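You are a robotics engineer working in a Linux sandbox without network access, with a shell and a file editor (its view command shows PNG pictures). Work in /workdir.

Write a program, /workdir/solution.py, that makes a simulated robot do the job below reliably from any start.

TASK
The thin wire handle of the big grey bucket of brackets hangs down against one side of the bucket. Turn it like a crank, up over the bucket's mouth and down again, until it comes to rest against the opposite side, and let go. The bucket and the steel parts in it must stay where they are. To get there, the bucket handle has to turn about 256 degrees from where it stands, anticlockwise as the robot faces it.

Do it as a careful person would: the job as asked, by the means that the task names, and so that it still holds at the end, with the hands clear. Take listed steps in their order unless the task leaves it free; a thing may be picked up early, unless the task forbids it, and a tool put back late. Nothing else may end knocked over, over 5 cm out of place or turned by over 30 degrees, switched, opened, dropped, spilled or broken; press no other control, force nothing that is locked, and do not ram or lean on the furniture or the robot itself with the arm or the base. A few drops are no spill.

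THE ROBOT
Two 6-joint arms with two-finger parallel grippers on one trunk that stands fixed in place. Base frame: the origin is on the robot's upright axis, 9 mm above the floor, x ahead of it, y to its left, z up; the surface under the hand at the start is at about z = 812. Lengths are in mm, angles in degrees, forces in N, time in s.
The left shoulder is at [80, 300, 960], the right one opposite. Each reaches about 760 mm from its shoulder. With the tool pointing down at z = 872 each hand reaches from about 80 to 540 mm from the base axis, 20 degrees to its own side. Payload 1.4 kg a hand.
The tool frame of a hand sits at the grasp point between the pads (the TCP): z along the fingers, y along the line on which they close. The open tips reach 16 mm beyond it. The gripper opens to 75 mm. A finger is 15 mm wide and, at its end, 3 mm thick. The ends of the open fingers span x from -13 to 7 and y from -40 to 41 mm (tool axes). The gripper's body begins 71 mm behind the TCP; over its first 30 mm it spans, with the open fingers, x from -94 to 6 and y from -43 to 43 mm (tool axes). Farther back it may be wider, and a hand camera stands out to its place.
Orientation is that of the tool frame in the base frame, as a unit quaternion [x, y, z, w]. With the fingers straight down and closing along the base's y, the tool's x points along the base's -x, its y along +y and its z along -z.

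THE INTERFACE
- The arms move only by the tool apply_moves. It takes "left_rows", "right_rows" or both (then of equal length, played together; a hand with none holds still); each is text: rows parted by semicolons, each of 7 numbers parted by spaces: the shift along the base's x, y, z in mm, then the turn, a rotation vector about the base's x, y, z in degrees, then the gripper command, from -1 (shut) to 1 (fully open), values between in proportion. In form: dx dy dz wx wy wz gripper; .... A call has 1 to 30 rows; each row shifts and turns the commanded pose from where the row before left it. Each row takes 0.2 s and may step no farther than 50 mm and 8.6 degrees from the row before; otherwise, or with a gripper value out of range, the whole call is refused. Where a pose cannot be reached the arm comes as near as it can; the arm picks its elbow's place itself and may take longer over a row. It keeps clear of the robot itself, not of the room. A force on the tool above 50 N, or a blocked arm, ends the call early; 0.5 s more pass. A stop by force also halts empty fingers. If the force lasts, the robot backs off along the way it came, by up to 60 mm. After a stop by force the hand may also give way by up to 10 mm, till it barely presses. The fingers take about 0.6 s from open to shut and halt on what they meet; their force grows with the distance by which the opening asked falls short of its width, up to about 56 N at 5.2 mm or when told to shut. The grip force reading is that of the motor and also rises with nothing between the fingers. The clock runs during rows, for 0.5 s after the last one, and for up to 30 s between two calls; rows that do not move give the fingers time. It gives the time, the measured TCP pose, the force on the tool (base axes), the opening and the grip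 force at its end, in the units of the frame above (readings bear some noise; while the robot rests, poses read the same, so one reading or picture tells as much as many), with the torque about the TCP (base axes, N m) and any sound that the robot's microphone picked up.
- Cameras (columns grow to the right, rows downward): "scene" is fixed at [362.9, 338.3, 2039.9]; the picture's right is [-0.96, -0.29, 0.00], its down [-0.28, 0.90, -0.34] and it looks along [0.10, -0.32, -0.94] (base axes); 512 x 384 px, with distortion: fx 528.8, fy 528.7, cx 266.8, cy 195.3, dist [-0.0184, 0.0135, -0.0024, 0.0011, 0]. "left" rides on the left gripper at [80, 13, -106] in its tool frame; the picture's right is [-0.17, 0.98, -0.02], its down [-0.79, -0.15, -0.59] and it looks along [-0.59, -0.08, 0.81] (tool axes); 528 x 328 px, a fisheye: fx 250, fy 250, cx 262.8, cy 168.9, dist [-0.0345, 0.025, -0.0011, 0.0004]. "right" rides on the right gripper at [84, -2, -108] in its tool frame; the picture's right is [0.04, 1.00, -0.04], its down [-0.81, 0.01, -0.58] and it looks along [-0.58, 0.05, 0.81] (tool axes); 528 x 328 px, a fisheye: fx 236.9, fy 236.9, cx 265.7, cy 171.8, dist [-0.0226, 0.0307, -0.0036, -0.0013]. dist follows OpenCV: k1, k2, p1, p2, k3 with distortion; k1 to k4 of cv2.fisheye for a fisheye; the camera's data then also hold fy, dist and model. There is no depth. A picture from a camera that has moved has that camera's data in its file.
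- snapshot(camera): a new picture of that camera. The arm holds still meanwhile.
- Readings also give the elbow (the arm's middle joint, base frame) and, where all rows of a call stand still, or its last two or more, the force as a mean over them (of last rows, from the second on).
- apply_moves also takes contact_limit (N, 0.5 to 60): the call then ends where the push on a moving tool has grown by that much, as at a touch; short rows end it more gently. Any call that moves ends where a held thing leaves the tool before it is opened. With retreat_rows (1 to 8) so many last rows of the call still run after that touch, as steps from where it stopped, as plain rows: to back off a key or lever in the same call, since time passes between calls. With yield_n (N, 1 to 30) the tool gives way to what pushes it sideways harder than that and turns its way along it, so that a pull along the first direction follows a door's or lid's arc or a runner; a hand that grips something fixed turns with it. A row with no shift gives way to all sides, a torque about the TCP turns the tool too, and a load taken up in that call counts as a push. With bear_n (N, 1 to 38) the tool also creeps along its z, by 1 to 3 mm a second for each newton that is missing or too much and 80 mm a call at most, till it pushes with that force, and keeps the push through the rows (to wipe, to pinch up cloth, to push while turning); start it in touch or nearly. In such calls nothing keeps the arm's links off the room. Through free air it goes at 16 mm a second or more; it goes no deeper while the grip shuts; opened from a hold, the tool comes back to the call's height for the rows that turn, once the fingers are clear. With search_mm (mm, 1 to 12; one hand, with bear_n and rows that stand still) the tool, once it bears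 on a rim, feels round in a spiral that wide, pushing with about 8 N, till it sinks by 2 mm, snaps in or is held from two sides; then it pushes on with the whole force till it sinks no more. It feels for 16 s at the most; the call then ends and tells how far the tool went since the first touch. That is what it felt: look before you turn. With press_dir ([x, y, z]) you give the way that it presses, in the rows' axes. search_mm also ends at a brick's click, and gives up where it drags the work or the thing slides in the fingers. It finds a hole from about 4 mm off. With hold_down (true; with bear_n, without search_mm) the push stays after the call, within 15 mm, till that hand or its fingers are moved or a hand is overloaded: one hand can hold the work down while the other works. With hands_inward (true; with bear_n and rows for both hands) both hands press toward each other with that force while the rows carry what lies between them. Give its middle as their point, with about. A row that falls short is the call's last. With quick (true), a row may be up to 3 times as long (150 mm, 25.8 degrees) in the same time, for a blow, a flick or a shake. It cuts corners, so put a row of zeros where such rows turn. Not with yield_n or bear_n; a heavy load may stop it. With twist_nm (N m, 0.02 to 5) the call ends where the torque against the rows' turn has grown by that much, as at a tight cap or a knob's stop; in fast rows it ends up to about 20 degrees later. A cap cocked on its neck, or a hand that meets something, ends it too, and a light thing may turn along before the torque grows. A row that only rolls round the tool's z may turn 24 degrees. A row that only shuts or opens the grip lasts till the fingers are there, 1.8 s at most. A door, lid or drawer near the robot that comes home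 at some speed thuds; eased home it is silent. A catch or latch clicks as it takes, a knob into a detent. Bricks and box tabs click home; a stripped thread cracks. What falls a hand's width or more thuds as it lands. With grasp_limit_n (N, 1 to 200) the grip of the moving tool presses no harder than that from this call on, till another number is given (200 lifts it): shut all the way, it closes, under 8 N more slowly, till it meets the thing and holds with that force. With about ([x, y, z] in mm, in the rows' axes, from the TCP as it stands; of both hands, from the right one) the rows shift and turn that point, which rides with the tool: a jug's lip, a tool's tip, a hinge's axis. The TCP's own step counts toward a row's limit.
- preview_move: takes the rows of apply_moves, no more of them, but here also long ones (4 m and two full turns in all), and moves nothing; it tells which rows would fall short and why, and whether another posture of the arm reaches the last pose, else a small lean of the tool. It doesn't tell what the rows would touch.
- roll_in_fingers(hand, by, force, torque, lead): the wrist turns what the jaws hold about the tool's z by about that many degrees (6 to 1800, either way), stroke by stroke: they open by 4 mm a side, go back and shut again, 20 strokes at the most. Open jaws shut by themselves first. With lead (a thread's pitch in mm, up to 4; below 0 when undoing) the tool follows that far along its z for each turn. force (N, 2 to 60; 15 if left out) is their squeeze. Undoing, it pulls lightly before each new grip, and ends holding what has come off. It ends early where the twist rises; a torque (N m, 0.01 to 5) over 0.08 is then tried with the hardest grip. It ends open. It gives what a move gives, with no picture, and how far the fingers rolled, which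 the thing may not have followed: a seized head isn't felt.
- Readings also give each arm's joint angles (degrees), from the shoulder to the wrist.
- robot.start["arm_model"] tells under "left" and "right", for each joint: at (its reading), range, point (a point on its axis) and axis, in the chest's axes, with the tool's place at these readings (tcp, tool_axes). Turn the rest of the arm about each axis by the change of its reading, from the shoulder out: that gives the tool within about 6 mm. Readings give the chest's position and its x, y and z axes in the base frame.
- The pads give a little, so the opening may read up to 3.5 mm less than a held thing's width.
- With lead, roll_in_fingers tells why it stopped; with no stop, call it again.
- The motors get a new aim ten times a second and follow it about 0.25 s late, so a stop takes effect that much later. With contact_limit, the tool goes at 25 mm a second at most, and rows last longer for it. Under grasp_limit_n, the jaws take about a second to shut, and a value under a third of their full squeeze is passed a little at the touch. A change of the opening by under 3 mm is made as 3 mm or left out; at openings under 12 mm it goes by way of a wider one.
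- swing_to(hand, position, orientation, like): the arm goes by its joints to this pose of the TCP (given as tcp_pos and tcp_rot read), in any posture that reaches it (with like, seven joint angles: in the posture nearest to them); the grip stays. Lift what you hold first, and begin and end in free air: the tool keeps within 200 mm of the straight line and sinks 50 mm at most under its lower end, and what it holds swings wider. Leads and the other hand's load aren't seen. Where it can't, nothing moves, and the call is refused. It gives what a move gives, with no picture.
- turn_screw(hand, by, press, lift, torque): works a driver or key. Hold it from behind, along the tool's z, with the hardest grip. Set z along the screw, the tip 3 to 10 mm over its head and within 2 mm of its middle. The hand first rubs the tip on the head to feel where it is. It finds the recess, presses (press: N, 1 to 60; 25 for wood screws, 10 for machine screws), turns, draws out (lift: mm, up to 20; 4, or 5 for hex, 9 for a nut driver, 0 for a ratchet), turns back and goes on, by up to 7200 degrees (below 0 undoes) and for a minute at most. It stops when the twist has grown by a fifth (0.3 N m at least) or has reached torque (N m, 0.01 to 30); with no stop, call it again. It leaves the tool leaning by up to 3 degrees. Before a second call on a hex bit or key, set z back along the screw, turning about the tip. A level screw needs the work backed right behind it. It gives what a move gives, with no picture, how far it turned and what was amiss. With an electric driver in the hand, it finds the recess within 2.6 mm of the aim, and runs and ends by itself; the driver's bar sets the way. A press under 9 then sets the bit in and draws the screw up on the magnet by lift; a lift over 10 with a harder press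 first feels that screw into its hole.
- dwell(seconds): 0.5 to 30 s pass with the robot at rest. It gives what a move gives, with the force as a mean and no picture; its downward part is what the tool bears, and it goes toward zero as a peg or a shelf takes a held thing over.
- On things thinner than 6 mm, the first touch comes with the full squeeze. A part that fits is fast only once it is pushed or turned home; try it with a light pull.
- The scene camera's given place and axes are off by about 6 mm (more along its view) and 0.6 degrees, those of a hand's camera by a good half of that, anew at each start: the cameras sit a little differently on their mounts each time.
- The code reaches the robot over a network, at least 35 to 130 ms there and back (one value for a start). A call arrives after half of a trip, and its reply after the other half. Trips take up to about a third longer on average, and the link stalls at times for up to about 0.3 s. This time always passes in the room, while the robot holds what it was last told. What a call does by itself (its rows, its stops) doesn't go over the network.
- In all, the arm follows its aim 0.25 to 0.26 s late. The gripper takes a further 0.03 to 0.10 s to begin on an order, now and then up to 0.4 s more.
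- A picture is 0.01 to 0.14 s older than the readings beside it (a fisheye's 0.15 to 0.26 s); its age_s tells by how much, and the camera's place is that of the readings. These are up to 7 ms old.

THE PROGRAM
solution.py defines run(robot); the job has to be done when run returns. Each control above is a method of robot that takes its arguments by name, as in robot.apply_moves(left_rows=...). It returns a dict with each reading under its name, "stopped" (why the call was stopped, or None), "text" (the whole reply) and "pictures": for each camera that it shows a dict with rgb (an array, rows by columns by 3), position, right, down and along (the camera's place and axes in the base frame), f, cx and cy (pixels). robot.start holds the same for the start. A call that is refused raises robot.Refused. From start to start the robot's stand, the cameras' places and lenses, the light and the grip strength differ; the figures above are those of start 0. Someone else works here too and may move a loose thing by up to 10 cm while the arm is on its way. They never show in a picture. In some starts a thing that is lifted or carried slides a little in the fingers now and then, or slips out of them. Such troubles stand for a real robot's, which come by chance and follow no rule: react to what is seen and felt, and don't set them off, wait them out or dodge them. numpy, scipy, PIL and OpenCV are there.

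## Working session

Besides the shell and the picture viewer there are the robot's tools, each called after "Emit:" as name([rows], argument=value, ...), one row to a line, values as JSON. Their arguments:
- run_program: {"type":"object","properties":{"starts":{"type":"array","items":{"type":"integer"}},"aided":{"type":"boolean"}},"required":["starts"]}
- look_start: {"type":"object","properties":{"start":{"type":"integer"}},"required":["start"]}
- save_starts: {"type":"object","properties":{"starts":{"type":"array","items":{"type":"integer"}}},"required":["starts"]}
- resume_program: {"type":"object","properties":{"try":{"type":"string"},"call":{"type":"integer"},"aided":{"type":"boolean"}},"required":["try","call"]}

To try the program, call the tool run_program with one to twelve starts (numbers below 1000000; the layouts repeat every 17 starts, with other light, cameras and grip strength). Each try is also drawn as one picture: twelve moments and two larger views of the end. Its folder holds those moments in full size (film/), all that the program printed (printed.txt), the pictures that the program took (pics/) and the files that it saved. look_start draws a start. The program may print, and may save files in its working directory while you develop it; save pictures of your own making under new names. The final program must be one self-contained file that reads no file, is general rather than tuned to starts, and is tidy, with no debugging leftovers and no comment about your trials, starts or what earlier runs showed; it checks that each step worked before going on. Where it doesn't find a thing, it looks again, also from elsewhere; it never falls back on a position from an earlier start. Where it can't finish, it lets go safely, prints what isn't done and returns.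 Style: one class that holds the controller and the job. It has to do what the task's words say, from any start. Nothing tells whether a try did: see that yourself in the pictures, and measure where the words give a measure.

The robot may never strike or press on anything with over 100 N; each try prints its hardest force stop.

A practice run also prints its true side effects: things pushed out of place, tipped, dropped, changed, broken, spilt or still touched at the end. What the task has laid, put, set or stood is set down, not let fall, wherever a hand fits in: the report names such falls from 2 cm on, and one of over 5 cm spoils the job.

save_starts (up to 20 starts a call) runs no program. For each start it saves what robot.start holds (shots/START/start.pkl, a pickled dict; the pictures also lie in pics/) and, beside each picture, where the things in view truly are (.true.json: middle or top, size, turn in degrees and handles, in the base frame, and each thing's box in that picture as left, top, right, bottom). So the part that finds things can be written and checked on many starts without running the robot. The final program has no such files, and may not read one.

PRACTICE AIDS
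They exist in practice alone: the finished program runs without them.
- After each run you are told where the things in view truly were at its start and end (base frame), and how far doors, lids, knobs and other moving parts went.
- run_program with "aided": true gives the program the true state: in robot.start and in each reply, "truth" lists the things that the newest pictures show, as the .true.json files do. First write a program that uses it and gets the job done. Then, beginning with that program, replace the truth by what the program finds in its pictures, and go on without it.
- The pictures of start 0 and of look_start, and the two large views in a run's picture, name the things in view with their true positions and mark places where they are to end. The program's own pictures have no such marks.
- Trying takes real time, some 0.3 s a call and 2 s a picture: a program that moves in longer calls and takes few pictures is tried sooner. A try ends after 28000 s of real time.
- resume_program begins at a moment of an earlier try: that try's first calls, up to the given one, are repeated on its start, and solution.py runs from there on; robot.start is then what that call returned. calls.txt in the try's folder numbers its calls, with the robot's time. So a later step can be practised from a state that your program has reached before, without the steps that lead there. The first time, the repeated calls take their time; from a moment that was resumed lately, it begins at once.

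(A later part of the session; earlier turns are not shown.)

```bash
cd /workdir && wc -l main.py && sed -n 1,330p main.py
```

```text
734 main.py
"""Turn the bucket's wire handle over the mouth until it rests against the other side.

The scene camera finds the rim. An edge model of the bucket is then fitted to the pictures
of the right hand's camera, which gives the bucket's place and size, the hinge axis, the
handle's angle and the errors of the arm's readings. The right hand closes round the wire
on the half nearer to the robot and leads it round the hinge like a crank. It holds the
wire loosely, so that it can turn the handle but can't drag or rock the bucket.

Lengths are in mm and angles in degrees. The handle's angle is 0 when it points level to
the robot's right and 90 when it stands upright.
"""
from types import SimpleNamespace

import cv2
import numpy as np
from scipy.ndimage import map_coordinates
from scipy.optimize import least_squares
from scipy.spatial.transform import Rotation

UP = np.array([0.0, 0.0, 1.0])
RANDOM = np.random.default_rng(0)

# The bucket's shape in rim diameters. Rings are (radius, height above the hinge axis).
RIM_RING, RIM_TUBE, MOUTH_RADIUS = (0.4832, 0.0785), 0.0153, 0.463
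RIB_RINGS, RIB_TUBE = ((0.4675, -0.0297), (0.4547, -0.1233)), 0.0077
WALL_TOP, WALL_FOOT = (0.4705, 0.0785), (0.3733, -0.8263)
HANDLE_HALF_SPAN, HANDLE_REACH, WIRE_TUBE = 0.5264, 0.572, 0.0048
HANGS_RIGHT, UPRIGHT, HANGS_LEFT = -38.0, 90.0, 218.0
BODY, WIRE = 0, 1

# What is estimated: the middle of the hinge, the rim's diameter, the bearing of the near
# lug, the handle's angle, and the errors in the readings of the hand's place and joints.
CENTRE, SIZE, BEARING, ANGLE, HAND_ERROR, JOINT_ERROR = slice(0, 3), 3, 4, 5, slice(6, 9), slice(9, 15)
GUESS = np.array([600, 0, 1020, 320, 205, HANGS_RIGHT, 0, 0, 0, 0, 0, 0, 0, 0, 0], float)
DOUBT = np.array([13, 13, 20, 1, 10, 0.5, 3, 3, 3, 0.6, 0.6, 0.7, 3.5, 2, 2.5])
RAY_DOUBT = 10.0
HAND_CAMERA_DOUBT = np.array([2, 2, 6, 0.3, 0.3, 0.3])

# The gripper in tool axes; a finger's y counts outward from its pad.
FINGER_OUTLINE = np.array([[-42.1, 2.0, -25.6], [-17.1, 0.3, 1.2], [-4.2, 0.2, 15.2], [7.5, 0.4, 15.2],
                           [6.1, 3.0, 13.7], [6.4, 7.4, -12.3], [6.7, 13.3, -26.9], [6.8, 22.5, -49.1]])
FINGER_ROOT = np.array([[7, 23, -72], [-70, 2, -72], [-70, 23, -72]])
PALM = np.array([[x, y, z] for x in (-94, 7) for y in (-50, 50) for z in (-68, -100)])
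TOOL_CORNERS = np.vstack([PALM, [[0, -25, 16], [0, 25, 16], [100, -8, -100]]])
MIRROR = np.array([1, -1, 1])

# The arm: which of the seven joint readings are real joints, and postures to plan from.
JOINTS = [0, 1, 3, 4, 5, 6]
JOINT_MARGIN = np.array([60, 18, 10, 4, 12, 2])
LOOKING_POSTURE = np.array([10.0, -15, 110, 40, 55, -25])
OVERVIEW_POSTURES = np.array([[2.0, 26, 20, 83, 38, 100], [-22, 26, 20, 83, 38, 100]])
PARKED_POSTURE = np.array([-38.0, 15, 78, 78, 90, -30])
TRUNK_EDGE = np.array([180.0, -65.0])  # front and top of the arms' plate, from the chest
TRUNK_CLEARANCE = 58.0

# The grip: where along the wire (from the near lug), and how far ahead of the TCP the wire lies.
GRIP_ALONG = 48.0
DEEP, SHALLOW, NEAR, HOVER = -4.0, 10.5, 30.0, 72.0
OPEN, AJAR, LOOSE, SHUT = 1.0, -0.1, -0.77, -1.0
ATTEMPTS = 6


# ---------------------------------------------------------------- geometry

def unit(v):
    return v / np.linalg.norm(v, axis=-1, keepdims=True)


def turn(rotation_vector):
    return cv2.Rodrigues(np.radians(np.asarray(rotation_vector, float)))[0]


def level(bearing):
    """Horizontal unit vectors."""
    a = np.radians(bearing)
    return np.stack([np.cos(a), np.sin(a), np.zeros_like(a)], -1)


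def nudged(eye, axes, error):
    """A camera's place and axes, shifted and turned in its own axes."""
    return eye + axes @ error[:3], axes @ turn(error[3:])


def wall_radius(height):
    (r0, h0), (r1, h1) = WALL_FOOT, WALL_TOP
    return r0 + (r1 - r0) * (height - h0) / (h1 - h0)


def wire_curve(bearing, angle, along):
    """Points of the wire (in diameters, from the hinge's middle) and its directions there."""
    axis = HANDLE_HALF_SPAN * level(bearing)
    spoke = HANDLE_REACH * (np.cos(np.radians(angle)) * level(bearing + 90) + np.sin(np.radians(angle)) * UP)
    c, s = np.cos(np.radians(along))[..., None], np.sin(np.radians(along))[..., None]
    return c * axis + s * spoke, unit(c * spoke - s * axis)


def grip_depth(angle):
    """Beside the bucket there is room for the fingertips alone; above it the hold is deeper."""
    return np.interp(abs(angle - UPRIGHT), [40, 60], [DEEP, SHALLOW])


def bucket_outline(state, eye, axes):
    """The bucket's edges in a camera's axes. Signed edges are brighter on their right."""
    eye = (eye - state[CENTRE]) / state[SIZE]
    facing = np.degrees(np.arctan2(eye[1], eye[0]))
    half = np.degrees(np.arccos(np.clip(wall_radius(eye[2]) / np.hypot(eye[0], eye[1]), -1, 0.999)))
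    front = facing + half * np.linspace(-0.95, 0.95, 30)
    pieces = []

    def ring(bearings, radius, height):
        return radius * level(bearings) + height * UP, level(bearings + 90)

    def add(points, tangents, part=BODY, bright=False):
        pieces.append((points, tangents, np.full(len(points), part), np.full(len(points), bright)))

    def add_tube(points, tangents, radius, part=BODY):
        for way in (tangents, -tangents):
            add(points + radius * unit(np.cross(way, points - eye)), way, part, bright=True)

    add_tube(*wire_curve(state[BEARING], state[ANGLE], np.arange(2.0, 77, 2)), WIRE_TUBE, WIRE)
    add_tube(*ring(facing + np.arange(0.0, 360, 4), *RIM_RING), RIM_TUBE)
    for rib in RIB_RINGS:
        add_tube(*ring(front, *rib), RIB_TUBE)
    add(*ring(front, *WALL_FOOT))
    heights = np.linspace(-0.78, -0.2, 30)[:, None]
    for bearing in (facing - half, facing + half):
        side = wall_radius(heights) * level(bearing) + heights * UP
        add(side, unit(np.gradient(side, axis=0)))
    points, tangents, part, bright = (np.concatenate(column) for column in zip(*pieces))

    def meets_bucket(rays):
        steps = np.array([0.02, 0.04, 0.07, 0.1, 0.15, 0.2, 0.3, 0.5, 0.8])[:, None]
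        x, y, z = np.moveaxis(points[:, None] + steps * rays[:, None], -1, 0)
        return ((np.hypot(x, y) < wall_radius(z) - 0.002) & (z > WALL_FOOT[1]) & (z < WALL_TOP[1])).any(1)

    rays = unit(points - eye)
    return SimpleNamespace(points=state[SIZE] * (points - eye) @ axes, tangents=tangents @ axes, part=part,
                           signed=bright & meets_bucket(rays), visible=~meets_bucket(-rays))


def finger_outline(opening, eye, axes):
    """The dark fingers' edges in the axes of the hand's camera."""
    counts = [10, 6, 2, 1, 8, 8, 8]
    sides = np.diff(FINGER_OUTLINE, axis=0)
    points = np.vstack([corner + np.outer((np.arange(n) + 0.5) / n, side)
                        for corner, side, n in zip(FINGER_OUTLINE, sides, counts)]) + [0, opening / 2, 0]
    tangents = np.repeat(unit(sides), counts, 0)
    points, tangents = np.vstack([points, points * MIRROR]), np.vstack([-tangents, tangents * MIRROR])
    every = np.ones(len(points), bool)
    return SimpleNamespace(points=(points - eye) @ axes, tangents=tangents @ axes,
                           part=np.full(len(points), BODY), signed=every, visible=every)


# ---------------------------------------------------------------- pictures

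def prepare(data):
    """A picture with its camera, its gradients and a mask of the usable pixels."""
    grey = cv2.GaussianBlur(np.log(np.mean(data["rgb"], axis=2, dtype=np.float32) + 15), (0, 0), 0.8)
    pic = SimpleNamespace(
        grey=grey, gx=cv2.Sobel(grey, cv2.CV_32F, 1, 0) / 8, gy=cv2.Sobel(grey, cv2.CV_32F, 0, 1) / 8,
        eye=np.array(data["position"], float), axes=np.column_stack([data["right"], data["down"], data["along"]]),
        focal=np.array([data["f"], data.get("fy", data["f"])]), centre=np.array([data["cx"], data["cy"]]),
        dist=np.array(data.get("dist", np.zeros(5)), float), fisheye=data.get("model") == "fisheye",
        usable=np.zeros(grey.shape, np.uint8))
    pic.usable[3:-3, 3:-3] = 1
    if pic.fisheye:
        v, u = np.indices(grey.shape)
        pic.usable[np.hypot(u - data["cx"], v - data["cy"]) > 0.475 * grey.shape[1]] = 0
    return pic


def project(pic, points):
    """The pixels of points that are given in the camera's axes."""
    x, y, z = np.moveaxis(points, -1, 0)
    if pic.fisheye:
        r = np.hypot(x, y) + 1e-9
        a = np.arctan2(r, z)
        gain = a * np.polyval([*pic.dist[3::-1], 1], a * a) / r
        u, v = x * gain, y * gain
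    else:
        k1, k2, p1, p2, k3 = pic.dist
        x, y = x / z, y / z
        r2 = x * x + y * y
        gain = np.polyval([k3, k2, k1, 1], r2)
        u = x * gain + 2 * p1 * x * y + p2 * (r2 + 2 * x * x)
        v = y * gain + 2 * p2 * x * y + p1 * (r2 + 2 * y * y)
    return np.stack([u, v], -1) * pic.focal + pic.centre


def cells(pic, pixels):
    """Row and column indices, clamped to the picture's unusable border."""
    last = np.array(pic.grey.shape[::-1]) - 1
    u, v = np.moveaxis(np.clip(pixels + 0.5, 0, last).astype(np.int32), -1, 0)
    return v, u


def hide(pic, corners):
    """Mark the pixels behind a convex body as unusable."""
    hull = cv2.convexHull(project(pic, corners).astype(np.int32))
    cv2.fillConvexPoly(pic.usable, hull, 0)
    cv2.polylines(pic.usable, [hull], True, 0, 10)


def find_mouth(pic):
    """The clearest level circle that is dark inside, as it falls on a plane of guessed
    height: its middle and radius there, or None."""
    step, height = 4.0, GUESS[2]
    xs, ys = np.arange(220, 1000, step), np.arange(-440, 440, step)
    grid = np.stack([*np.meshgrid(xs, ys), np.full((len(ys), len(xs)), height)], -1)
    pixels = project(pic, (grid - pic.eye) @ pic.axes).astype(np.float32)
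    plan = cv2.remap(pic.grey, pixels, None, cv2.INTER_LINEAR, borderMode=cv2.BORDER_REPLICATE)
    gx, gy = cv2.Sobel(plan, cv2.CV_32F, 1, 0) / 8, cv2.Sobel(plan, cv2.CV_32F, 0, 1) / 8
    gain = pic.usable[cells(pic, pixels)] / (np.hypot(gx, gy) + 0.04)
    best, mouth = 0.5, None
    for radius in np.arange(105.0, 235, 3):
        n = int(radius / step) + 3
        dy, dx = np.mgrid[-n:n + 1, -n:n + 1].astype(np.float32)
        r = np.hypot(dx, dy) + 1e-6
        band = np.exp(-(r - radius / step) ** 2)
        band /= band.sum() * r
        score = sum(cv2.filter2D(g * gain, -1, band * d, borderType=cv2.BORDER_CONSTANT)
                    for g, d in ((gx, dx), (gy, dy)))
        if score.max() > best:
            best, mouth = score.max(), (grid.reshape(-1, 3)[score.argmax()], radius)
    return mouth


def edge_distances(pic, bins):
    """Per gradient direction, the distance to the nearest edge: first signed, then unsigned."""
    edges = cv2.Canny(*((g * 4000).astype(np.int16) for g in (pic.gx, pic.gy)), 60, 130, L2gradient=True)
    _, labels, stats, _ = cv2.connectedComponentsWithStats(edges)
    edges = (edges > 0) & (stats[labels, cv2.CC_STAT_AREA] >= 12) & (pic.usable > 0)
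    direction = np.arctan2(pic.gy, pic.gx)
    maps = []
    for k in range(bins):
        alike = edges & (np.cos(direction - 2 * np.pi * k / bins) > 0.92)
        maps.append(np.minimum(cv2.distanceTransform((~alike).astype(np.uint8), cv2.DIST_L2, 3), 100))
    return np.concatenate([maps, np.minimum(maps, np.roll(maps, bins // 2, 0))])


def linearise(pic, model, state, root):
    """The model's visible edges in the picture, and how they move along each column of root."""
    outline = model(state)
    pixels = project(pic, outline.points)
    keep = outline.visible & (pic.usable[cells(pic, pixels)] > 0)
    pixels = pixels[keep]
    along = unit(project(pic, (outline.points + outline.tangents)[keep]) - pixels)
    slopes = [(project(pic, model(state + 0.01 * column).points[keep]) - pixels) / 0.01 for column in root.T]
    return SimpleNamespace(pixels=pixels, normals=along[:, ::-1] * [-1, 1], slopes=np.stack(slopes, -1),
                           signed=outline.signed[keep], part=outline.part[keep])


def search(pic, model, mean, root, bins=16, size=400):
    """Coarse match of the model to the edges by differential evolution, in standard deviations."""
    distances = edge_distances(pic, bins)
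    crowd = RANDOM.normal(size=(4000, len(mean))) * RANDOM.uniform(0.2, 1.3, (4000, 1))
    best = np.zeros(len(mean))
    for reach in (16, 11, 7, 4, 3):
        edges = linearise(pic, model, mean + root @ best, root)
        if len(edges.pixels) < 20:
            break
        layer = np.round(np.arctan2(edges.normals[:, 1], edges.normals[:, 0]) * bins / (2 * np.pi))
        layer = layer.astype(int) % bins + bins * ~edges.signed
        weight = np.where(edges.part == WIRE, 2.5, 1.0)

        def cost(trials):
            v, u = cells(pic, edges.pixels + np.tensordot(trials - best, edges.slopes, (1, 2)))
            miss = np.where(pic.usable[v, u], np.minimum(distances[layer, v, u] / reach, 1), 0.7)
            return miss @ weight / weight.sum() + 0.004 * (trials ** 2).sum(1)

        costs = cost(crowd)
        for _ in range(20):
            order = np.argsort(costs)[:size]
            crowd, costs = crowd[order], costs[order]
            leader = crowd[RANDOM.integers(size // 5, size=size)]
            a, b = crowd[RANDOM.integers(size, size=(2, size))]
            pull, spread = RANDOM.uniform(0.05, 0.75, (2, size, 1))
            trials = crowd + pull * (leader - crowd) + spread * (a - b)
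            trial_costs = cost(trials)
            better = trial_costs < costs
            crowd[better], costs[better] = trials[better], trial_costs[better]
        best = crowd[costs.argmin()].copy()
    return best


def nearest_edges(pic, edges, reach):
    """How far along its normal each model edge lies from one in the picture, and how sure that is."""
    steps = np.arange(-reach - 1, reach + 1.01, 0.25)
    u, v = np.moveaxis(edges.pixels[:, None] + steps[:, None] * edges.normals[:, None], -1, 0)
    gx, gy = (map_coordinates(g, [v, u], prefilter=False, mode="nearest") for g in (pic.gx, pic.gy))
    rise = gx * edges.normals[:, :1] + gy * edges.normals[:, 1:]
    rise = np.where(edges.signed[:, None], rise, np.abs(rise))
    peak = (rise >= np.roll(rise, 1, 1)) & (rise > np.roll(rise, -1, 1)) & (np.abs(steps) <= reach)
    peak &= (rise > 0.008) & (rise > 0.88 * np.hypot(gx, gy))
    merit = peak * rise * np.exp(-(steps / reach) ** 2)
    return steps[merit.argmax(1)], merit.max(1) / (merit.max(1) + 0.015)


def align(pic, model, mean, cov, noise):
    """Update a Gaussian belief by fitting model(state) to the picture's edges.
    Also tells what share of the body's and of the wire's edges was found."""
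    identity = np.eye(len(mean))
    root = np.linalg.cholesky(cov + 1e-8 * identity)
    z = search(pic, model, mean, root)
    for reach in (5, 4, 3, 3):
        edges = linearise(pic, model, mean + root @ z, root)
        offset, trust = nearest_edges(pic, edges, reach)
        rows = np.einsum("ni,nik->nk", edges.normals, edges.slopes)
        step = np.zeros(len(mean))
        for _ in range(4):
            weight = trust / (1 + (3 * (offset - rows @ step) / reach) ** 2) / noise ** 2
            information = identity + rows.T @ (rows * weight[:, None])
            step = np.linalg.solve(information, rows.T @ (weight * offset) - z)
        z = z + step
    found = (trust > 0.4) & (np.abs(offset - rows @ step) < 1.6)
    body, wire = (found[edges.part == part] for part in (BODY, WIRE))
    return SimpleNamespace(state=mean + root @ z, cov=root @ np.linalg.inv(information) @ root.T,
                           body=body.sum() / max(len(body), 20), wire=wire.sum() / max(len(wire), 20),
                           body_in_view=len(body) > 60)


# ---------------------------------------------------------------- the controller and the job

class HandleTurner:
    """A step that doesn't work out raises RuntimeError; the job then lets go and looks afresh."""

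    def __init__(self, robot):
        self.robot = robot
        self.reading = robot.start
        self.chest = np.array(robot.start["chest position"], float)
```

```bash
cd /workdir && sed -n 330,900p main.py
```

```text
        self.chest = np.array(robot.start["chest position"], float)
        self.arms = {hand: self.read_arm(hand) for hand in ("left", "right")}
        self.aim = {hand: self.read_pose(hand) for hand in self.arms}
        self.grip = {hand: OPEN for hand in self.arms}
        self.state, self.cov = GUESS.copy(), np.diag(DOUBT ** 2)
        self.mount = None  # the hand camera's place and axes in the tool frame
        self.mouth = None  # where the bucket's mouth was last found
        self.lead = np.zeros(3)  # how far to aim off at the wire, as the soft joints lag
        self.at_bucket = False

    # ------------------------------------------------------------ kinematics

    def read_arm(self, hand):
        model = {key: np.array(value, float) for key, value in self.robot.start["arm_model"][hand].items()}
        axes = np.array(self.robot.start["chest axes"], float)
        low, high = model["range"][JOINTS].T
        return SimpleNamespace(home=model["at"][JOINTS], low=low + JOINT_MARGIN, high=high - JOINT_MARGIN,
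                               points=self.chest + model["point"][JOINTS] @ axes,
                               axes=unit(model["axis"][JOINTS] @ axes),
                               tcp=self.chest + model["tcp"] @ axes, tool=(model["tool_axes"] @ axes).T)

    def read_pose(self, hand="right"):
        return (np.array(self.reading[f"{hand}_tcp_pos"], float),
                Rotation.from_quat(self.reading[f"{hand}_tcp_rot"]).as_matrix())

    def read_posture(self, hand="right"):
        return np.array(self.reading[f"{hand}_joint angles"], float)[JOINTS]

    def forward(self, posture, hand="right"):
        """The TCP, the tool's axes and the joints' places, as the arm would read them."""
        arm = self.arms[hand]
        rotation, shift, joints = np.eye(3), np.zeros(3), []
        for point, axis, change in zip(arm.points, arm.axes, posture - arm.home):
            joints.append(rotation @ point + shift)
            rotation = rotation @ turn(axis * change)
            shift = joints[-1] - rotation @ point
        return rotation @ arm.tcp + shift, rotation @ arm.tool, np.array(joints)

    def true_forward(self, posture, state):
        """Where the right hand truly is in a posture; HAND_ERROR is its error in the first one."""
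        arm = self.arms["right"]
        place, axes, _ = self.forward(posture + state[JOINT_ERROR])
        return place + state[HAND_ERROR] + arm.tcp - self.forward(arm.home + state[JOINT_ERROR])[0], axes

    def true_pose(self, state):
        """The right hand's reading, corrected by its estimated errors."""
        posture = self.read_posture()
        place, axes = self.read_pose()
        model_place, model_axes, _ = self.forward(posture)
        true_place, true_axes = self.true_forward(posture, state)
        return place + true_place - model_place, true_axes @ model_axes.T @ axes

    def hand_angle(self):
        """The angle of a handle that passes midway between the fingertips."""
        place, axes = self.true_pose(self.state)
        spoke = place + SHALLOW * axes[:, 2] - self.state[CENTRE]
        return UPRIGHT - np.degrees(np.arctan2(spoke @ level(self.state[BEARING] + 90), spoke[2]))

    def grip_point(self, angle):
        """Where to take the wire of a handle at this angle, and its direction there."""
        point, tangent = wire_curve(self.state[BEARING], angle, np.array(GRIP_ALONG))
        return self.state[CENTRE] + self.state[SIZE] * point, tangent

    # ------------------------------------------------------------ planning

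    def plan(self, wish, seed, off_bucket=False):
        """The right arm's posture that best zeroes wish(posture, place, axes), within its joints'
        range and clear of the trunk, the bench and, if asked, the bucket and the handle's sweep."""
        arm, centre, size = self.arms["right"], self.state[CENTRE], self.state[SIZE]

        def faults(posture):
            place, axes = self.true_forward(posture, self.state)
            joints = self.forward(posture)[2]
            points = np.vstack([np.linspace(joints[2], joints[3], 24), joints[4:], place + TOOL_CORNERS @ axes.T])
            beyond = (points - self.chest)[:, [0, 2]] - TRUNK_EDGE
            to_trunk = np.linalg.norm(np.maximum(beyond, 0), axis=1) + np.minimum(beyond.max(1), 0)
            x, y, z = (points - centre).T
            room = [to_trunk - TRUNK_CLEARANCE, z - WALL_FOOT[1] * size - 65]
            if off_bucket:
                room.append(np.sqrt(x * x + y * y + np.maximum(z, 0) ** 2) - HANDLE_HALF_SPAN * size - 30)
            return np.concatenate([wish(posture, place, axes), np.minimum(np.concatenate(room), 0)])

        return least_squares(faults, np.clip(seed, arm.low + 0.5, arm.high - 0.5), bounds=(arm.low, arm.high),
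                             xtol=1e-4, ftol=1e-5, max_nfev=60).x

    def crank_posture(self, angle, depth, seed=None):
        """The jaws across the wire of a handle at this angle, with the wire depth ahead of the TCP."""
        bearing = self.state[BEARING]
        point, tangent = self.grip_point(angle)
        sideways, upward = np.cos(np.radians(angle)), (1 + np.sin(np.radians(angle))) / 2
        pointing = -unit(level(bearing) + 0.6 * sideways * level(bearing + 90) + 0.35 * upward ** 2 * UP)
        closing = unit(np.cross(tangent, pointing))

        def wish(_, place, axes):
            return np.r_[3 * (place + depth * axes[:, 2] - point), 100 * axes[:, 1] @ tangent,
                         60 * (axes[:, 2] - pointing), 10 * (axes[:, 1] - closing)]

        if seed is None:
            seed = np.array([30 - 30 * sideways, 30, 100, 90 * upward - 80, 90 - 55 * sideways, UPRIGHT - angle])
        return self.plan(wish, seed)

    def viewing_posture(self, aside=22.0, distance=1.3):
        """The hand's camera faces the near lug from its right, with the bucket clear of the fingers."""
        centre, size, bearing = self.state[CENTRE], self.state[SIZE], self.state[BEARING]
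        eye = centre + size * (distance * level(bearing + aside) + 0.05 * UP)
        spot = centre + size * (0.4 * level(bearing) + 0.1 * UP)

        def wish(_, place, axes):
            camera = place + axes @ self.mount[0]
            return np.r_[camera - eye, 600 * (axes @ self.mount[1][:, 2] - unit(spot - camera)), 100 * axes[2, 1]]

        return self.plan(wish, LOOKING_POSTURE, off_bucket=True)

    # ------------------------------------------------------------ moving

    def move(self, poses, pace=40.0, hand="right"):
        """Command the poses in turn, by at most pace mm a row, and let the arm settle."""
        rows = []
        place, axes = self.aim[hand]
        for next_place, next_axes in [*poses, poses[-1]]:
            shift, twist = next_place - place, Rotation.from_matrix(next_axes @ axes.T).as_rotvec(degrees=True)
            n = int(max(np.linalg.norm(shift) / pace, np.linalg.norm(twist) / 8)) + 1
            rows += [" ".join(f"{value:.3f}" for value in (*shift / n, *twist / n, self.grip[hand]))] * n
            place, axes = next_place, next_axes
        for first in range(0, len(rows), 30):
            try:
                self.reading = self.robot.apply_moves(**{f"{hand}_rows": "; ".join(rows[first:first + 30])})
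                trouble = self.reading["stopped"] or ("out of reach" in self.reading["text"] and "out of reach")
            except self.robot.Refused as refusal:
                trouble = f"refused: {refusal}"
            if trouble:
                self.aim[hand] = self.read_pose(hand)
                raise RuntimeError(f"the {hand} arm stopped short ({trouble})")
        self.aim[hand] = place, axes

    def set_grip(self, grip):
        self.grip["right"] = grip
        self.move([self.aim["right"]] * 3)

    def travel(self, goal, hand="right"):
        """Go to a posture through free air, round the bucket once that has been found."""
        start = self.read_posture(hand)
        postures = np.linspace(start, goal, int(np.abs(goal - start).max() / 7) + 2)[1:]
        if hand == "right" and self.mouth is not None:
            detour = np.zeros(6)
            for i, straight in enumerate(postures.copy()):
                postures[i] = self.plan(lambda posture, *_: posture - straight, straight + detour, off_bucket=True)
                detour = postures[i] - straight
        self.move([self.forward(posture, hand)[:2] for posture in postures], hand=hand)

    def follow(self, stations, pace):
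        """Go through (angle, depth) stations, each planned on from the one before."""
        posture, poses = self.read_posture(), []
        for angle, depth in stations:
            posture = self.crank_posture(angle, depth, posture)
            place, axes, _ = self.forward(posture)
            poses.append((place + self.lead, axes))
        self.move(poses, pace)

    def aim_off(self, angle, depth):
        """Make up for most of the hand's distance from a station. Gives that distance in tool axes."""
        place, axes = self.true_pose(self.state)
        miss = self.grip_point(angle)[0] - depth * axes[:, 2] - place
        self.lead = np.clip(self.lead + 0.6 * miss, -15, 15)
        return miss @ axes

    def creep_to(self, angle, depth):
        """Bring the jaws slowly and exactly to a station."""
        for slack in np.linspace(1, 2, 8):
            self.follow([(angle, depth)], pace=6.0)
            if np.all(np.abs(self.aim_off(angle, depth)) < slack * np.array([4.0, 3.0, 1.5])):
                return
        raise RuntimeError("the jaws don't get to the wire")

    def raise_hands(self):
        """Lift both hands off the bench, away from the middle, and park the left one."""
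        for hand, outward in (("left", 1), ("right", -1)):
            _, axes = self.aim[hand]
            self.move([(self.arms[hand].tcp + [-50, 30 * outward, 120], axes)], hand=hand)
        self.travel(PARKED_POSTURE, "left")

    # ------------------------------------------------------------ seeing

    def calibrate_camera(self):
        """Correct the place of the hand's camera by the fingers' outline against the bench."""
        data, best = self.robot.start["pictures"]["right"], -1.0
        for tries_left in (2, 1, 0):
            pic, (place, axes) = prepare(data), self.read_pose()
            given = (pic.eye - place) @ axes, axes.T @ pic.axes
            fit = align(pic, lambda error: finger_outline(self.reading["right_gripper_width"], *nudged(*given, error)),
                        np.zeros(6), np.diag(HAND_CAMERA_DOUBT ** 2), noise=1.0)
            if fit.body > best:
                best, self.mount = fit.body, nudged(*given, fit.state) if fit.body > 0.5 else given
            if best > 0.75 or not tries_left:
                return
            self.move([(self.aim["right"][0] + [0, -40, 30], self.aim["right"][1])])
            data = self.robot.snapshot(camera="right")["pictures"]["right"]

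    def picture(self, camera):
        pic = prepare(self.robot.snapshot(camera=camera)["pictures"][camera])
        if camera == "right":
            finger = np.vstack([FINGER_OUTLINE, FINGER_ROOT]) + [0, self.reading["right_gripper_width"] / 2, 0]
            for corners in (finger, finger * MIRROR, PALM):
                hide(pic, (corners - self.mount[0]) @ self.mount[1])
        return pic

    def find_bucket(self, camera):
        """Begin the estimate anew from a view into the bucket's mouth. Tells whether it was seen.
        One picture leaves the bucket free to slide along a ray as it grows; the first guess on
        that ray has it in its usual proportion to the bench's height."""
        pic = self.picture(camera)
        mouth = find_mouth(pic)
        if mouth is None:
            return False
        self.mouth, radius = mouth
        ray = (self.mouth - pic.eye) * MOUTH_RADIUS / radius - RIM_RING[1] * UP
        size = pic.eye[2] / (GUESS[CENTRE][2] / GUESS[SIZE] - ray[2])
        self.state = np.r_[pic.eye + size * ray, size, self.state[BEARING], GUESS[ANGLE:]]
        self.cov = np.diag(DOUBT ** 2)
        self.cov[:4, :4] += RAY_DOUBT ** 2 * np.outer([*ray, 1], [*ray, 1])
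        return True

    def forget(self, index, value, doubt):
        """Replace one entry of the estimate by a guess that is independent of the others."""
        self.state[index] = value
        self.cov[index, :] = self.cov[:, index] = 0
        self.cov[index, index] = doubt ** 2

    def look(self, guesses, drift, share=0.6):
        """Refine the estimate by the hand's camera, trying each (angle, doubt) for the handle.
        drift tells by how many mm the arm's errors may have changed since the last look.
        Tells whether this share of the wire's edges was found, and the bucket if it is in view."""
        pic = self.picture("right")
        self.cov[6:, 6:] += np.diag((drift * np.array([1, 1, 1, 0.03, 0.03, 0.03, 0.3, 0.3, 0.3])) ** 2)

        def model(state):
            place, axes = self.true_pose(state)
            return bucket_outline(state, place + axes @ self.mount[0], axes @ self.mount[1])

        for angle, doubt in guesses:
            self.forget(ANGLE, angle, doubt)
            fit = align(pic, model, self.state, self.cov, noise=3.0)
            if fit.wire > share and (fit.body > min(share, 0.5) or not fit.body_in_view):
                self.state, self.cov = fit.state, fit.cov
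                return True
        return False

    def bucket_shift(self):
        """About how far the scene camera shows the bucket from where it was last found; 0 if hidden."""
        mouth = find_mouth(self.picture("scene"))
        return 0.0 if mouth is None else np.linalg.norm(mouth[0] - self.mouth)

    # ------------------------------------------------------------ the job

    def search_for_bucket(self):
        """Look again with the arm out of the scene camera's way, then from above with the hand's."""
        for posture, camera in zip([PARKED_POSTURE, *OVERVIEW_POSTURES], ["scene", "right", "right"]):
            self.travel(posture)
            if self.find_bucket(camera):
                return
        raise RuntimeError("no camera shows the bucket")

    def survey(self):
        """Find the bucket, its hinge axis and the handle's angle, from several places if need be."""
        self.grip["right"] = OPEN
        if not self.find_bucket("scene"):
            self.search_for_bucket()
        hanging = [(HANGS_RIGHT, 0.5), (HANGS_LEFT, 0.5)]
        raised = [(angle, 15.0) for angle in (UPRIGHT, UPRIGHT - 45, UPRIGHT + 45, UPRIGHT - 90, UPRIGHT + 90)]
        for aside, distance, guesses in ((22, 1.3, hanging), (10, 1.2, hanging + raised), (36, 1.35, hanging + raised)):
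            self.travel(self.viewing_posture(aside, distance))
            if self.look(guesses, drift=2.0):
                return
        raise RuntimeError("the hand's camera doesn't show the handle")

    def sees_wire_in_jaws(self):
        seen = self.look([(self.hand_angle(), 1.5)], drift=1.0, share=0.4)
        return seen and abs(self.state[ANGLE] - self.hand_angle()) < 3

    def feels_wire_in_jaws(self):
        self.set_grip(SHUT)
        width = self.reading["right_gripper_width"]
        self.set_grip(LOOSE)
        return width > 1.5

    def check_hold(self):
        if not (self.sees_wire_in_jaws() or self.feels_wire_in_jaws()):
            self.set_grip(AJAR)
            raise RuntimeError("the wire isn't between the jaws")

    def grasp(self):
        """Close in on the wire, looking at each stop, and close the jaws loosely round it."""
        hanging = self.state[ANGLE] < HANGS_RIGHT + 3

        def look_at_wire(drift, share):
            if not self.look([(HANGS_RIGHT, 0.5) if hanging else (self.state[ANGLE], 3.0)] * 2, drift, share):
                raise RuntimeError("the wire isn't where it was seen before")

        self.grip["right"], self.lead = AJAR, np.zeros(3)
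        self.travel(self.crank_posture(self.state[ANGLE], HOVER))
        self.at_bucket = True
        if self.bucket_shift() > 15:
            raise RuntimeError("the bucket has moved")
        look_at_wire(drift=2.0, share=0.5)
        for depth in (NEAR, SHALLOW + 4):
            self.creep_to(self.state[ANGLE] + 1, depth)
            look_at_wire(drift=1.0, share=0.4)
        self.creep_to(self.state[ANGLE] + 1, grip_depth(self.state[ANGLE]))
        self.set_grip(LOOSE)
        self.check_hold()

    def lead_wire(self, start, end, pace):
        """Lead the wire along a part of its arc, and make sure that it has come along."""
        angles = np.linspace(start, end, int(abs(end - start) / 4) + 2)[1:]
        self.follow(zip(angles, grip_depth(angles)), pace)
        self.check_hold()
        self.aim_off(self.hand_angle(), grip_depth(end))

    def crank(self, side):
        """Turn the handle to one side, and ease it down until it lies against the bucket."""
        start = self.hand_angle()
        stops = np.linspace(start, side, int(abs(side - start) / 16) + 2)
        for here, there in zip(stops, stops[1:]):
            self.lead_wire(here, there, pace=5.0 if there == side else 12.0)
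        step = np.sign(side - UPRIGHT) * 1.5
        for angle in side + step * np.arange(5):
            if (side - self.state[ANGLE]) / step < 1:
                return
            self.lead_wire(angle, angle + step, pace=3.0)
        raise RuntimeError("the handle stops short of the bucket's side")

    def release(self):
        """Open, and draw the fingers off the wire."""
        self.set_grip(AJAR)
        angle = self.hand_angle()
        self.follow([(angle, depth) for depth in np.linspace(grip_depth(angle) + 5, NEAR + 6, 5)], pace=6.0)

    def lay_handle_down(self):
        self.check_hold()
        self.crank(HANGS_LEFT if self.hand_angle() > UPRIGHT else HANGS_RIGHT)

    def withdraw(self):
        """Let go safely, back out of the handle's sweep and come round to the robot's side."""
        if not self.at_bucket:
            return
        if self.grip["right"] < AJAR:
            self.tried(self.lay_handle_down)
            self.release()
        angle = float(np.clip(self.hand_angle(), HANGS_RIGHT, HANGS_LEFT))
        if angle > UPRIGHT + 20:
            angles = np.arange(angle, UPRIGHT, -8)
            stations = zip(angles, np.minimum(NEAR + 10 + 0.7 * (angle - angles), HOVER + 15))
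        else:
            stations = [(angle, NEAR), (angle, HOVER)]
        self.follow(stations, pace=30.0)
        self.at_bucket = False
        self.travel(self.viewing_posture())
        shift = self.bucket_shift()
        if shift > 15:
            print(f"The bucket stands about {shift:.0f} mm from where it was found.")

    def rests_on_far_side(self):
        return self.state[ANGLE] > HANGS_LEFT - 3

    def attempt(self):
        """One go at the job. Tells whether the free handle was seen resting on the far side."""
        self.withdraw()
        self.survey()
        if not self.rests_on_far_side():
            self.grasp()
            self.crank(HANGS_LEFT)
            self.release()
            self.withdraw()
            self.survey()
        return self.rests_on_far_side()

    def clear_away(self):
        self.withdraw()
        self.travel(PARKED_POSTURE)
        return True

    @staticmethod
    def tried(step):
        """The step's result, or False if it didn't work out."""
        try:
            return step()
        except RuntimeError as trouble:
            print(f"Setback: {trouble}.")
            return False

    def run(self):
        self.tried(self.calibrate_camera)
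        self.tried(self.raise_hands)
        done = any(self.tried(self.attempt) for _ in range(ATTEMPTS))
        clear = any(self.tried(self.clear_away) for _ in range(3))
        if done:
            print(f"The handle rests against the far side, {self.state[ANGLE] - HANGS_RIGHT:.0f} degrees round.")
        else:
            print("Not done: the handle wasn't seen resting against the far side.")
        if not clear:
            print("Not done: the right hand couldn't be moved clear.")


def run(robot):
    HandleTurner(robot).run()
```

```bash
cd /workdir && cp main.py solution.py && python -c "import solution" && python -m pyflakes solution.py 2>&1 | head; cat t18.py
```

```text
python3.13: No module named pyflakes
# kinematic mock of the whole job over a wider range of layouts
import main as m, numpy as np, pickle, sys, io, contextlib
from kin import Arm
from scipy.spatial.transform import Rotation as Rot
from t16 import clear
np.set_printoptions(precision=0,suppress=True,linewidth=190)
st=pickle.load(open('shots/0/start.pkl','rb'))
class R:
    Refused=KeyError
    def __init__(s):
        s.start=st; s.rd=dict(st); s.arm={h:Arm(st,h) for h in('left','right')}; s.q={h:s.arm[h].at.copy() for h in s.arm}
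        s.cmd={h:(np.array(st[h+'_tcp_pos']),Rot.from_quat(st[h+'_tcp_rot']).as_matrix()) for h in s.arm}; s.log=[]; s.err=0; s.jump=0
    def apply_moves(s,**k):
        h='left' if 'left_rows' in k else 'right'; p,A=s.cmd[h]
        for row in k[h+'_rows'].split(';'):
            v=np.array(row.split(),float); p=p+v[:3]; A=m.turn(v[3:6])@A; q,e=s.arm[h].ik(p,A,s.q[h]); s.err=max(s.err,e); s.jump=max(s.jump,abs(q-s.q[h]).max()); s.q[h]=q
            if h=='right': s.log.append((q,v[6],s.h.at_bucket))
        s.cmd[h]=p,A; p,A=s.arm[h].fk(q); s.rd=dict(s.rd); s.rd.update({h+'_tcp_pos':p,h+'_tcp_rot':Rot.from_matrix(A).as_quat(),h+'_joint angles':np.insert(q,2,0),h+'_gripper_width':37.5*(1+v[6]),'stopped':None,'text':''})
        return s.rd
r=R(); h0=m.HandleTurner(r); h0.calibrate_camera()
rng=np.random.default_rng(int(sys.argv[1]))
for n in range(int(sys.argv[2])):
    D=rng.uniform(288,352); x=np.r_[rng.uniform(490,700),rng.uniform(-120,110),3.2*D+rng.uniform(-14,14),D,rng.uniform(196,216),-38,0,0,0,0,0,0,rng.uniform(-3,6),rng.uniform(-2,4),rng.uniform(-5,3)]
    r=R(); h=r.h=m.HandleTurner(r); h.mount=h0.mount; h.calibrate_camera=lambda:0; W=[-38.]; M=[]
    def fb(c): h.state=x.copy(); h.mouth=x[:3]; return True
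    def look(g,drift,share=0):
        if h.grip['right']<-.5:
            W[0]=float(np.clip(h.hand_angle(),-38,218)); p,A=h.true_pose(h.state); g,t=h.grip_point(W[0]); M.append([np.linalg.norm(g-p-m.grip_depth(W[0])*A[:,2]),np.degrees(np.arcsin(abs(t@A[:,1])))])
        h.state[5]=W[0]; return True
    h.find_bucket=fb; h.look=look; h.bucket_shift=lambda:0
    o=io.StringIO()
    with contextlib.redirect_stdout(o): h.run()
    C=[(clear(h,q,37.5*(1+g)),g,b) for q,g,b in r.log[5:]]
    tr=[]; fa=[]
    for q,g,b in r.log[5:]:
        J=h.forward(q)[2]; P=np.vstack([np.linspace(J[2],J[3],24),J[4:]]); be=(P-h.chest)[:,[0,2]]-m.TRUNK_EDGE; tr.append((np.linalg.norm(np.maximum(be,0),axis=1)+np.minimum(be.max(1),0)).min())
        fa.append(np.linalg.norm((P-x[:3])[:,:2],axis=1).min()-.5*D)
    print(x[:5],'ik%.0f jump%.0f'%(r.err,r.jump),'miss/skew',np.max(M,0),'held%.0f ajar%.0f travel%.0f trunk%.0f arm%.0f'%(min(c for c,g,b in C if g<-.5),min(c for c,g,b in C if g>-.5),min(c for c,g,b in C if not b),min(tr),min(fa)),'' if o.getvalue().startswith('The handle rests') else o.getvalue()[:80])
```

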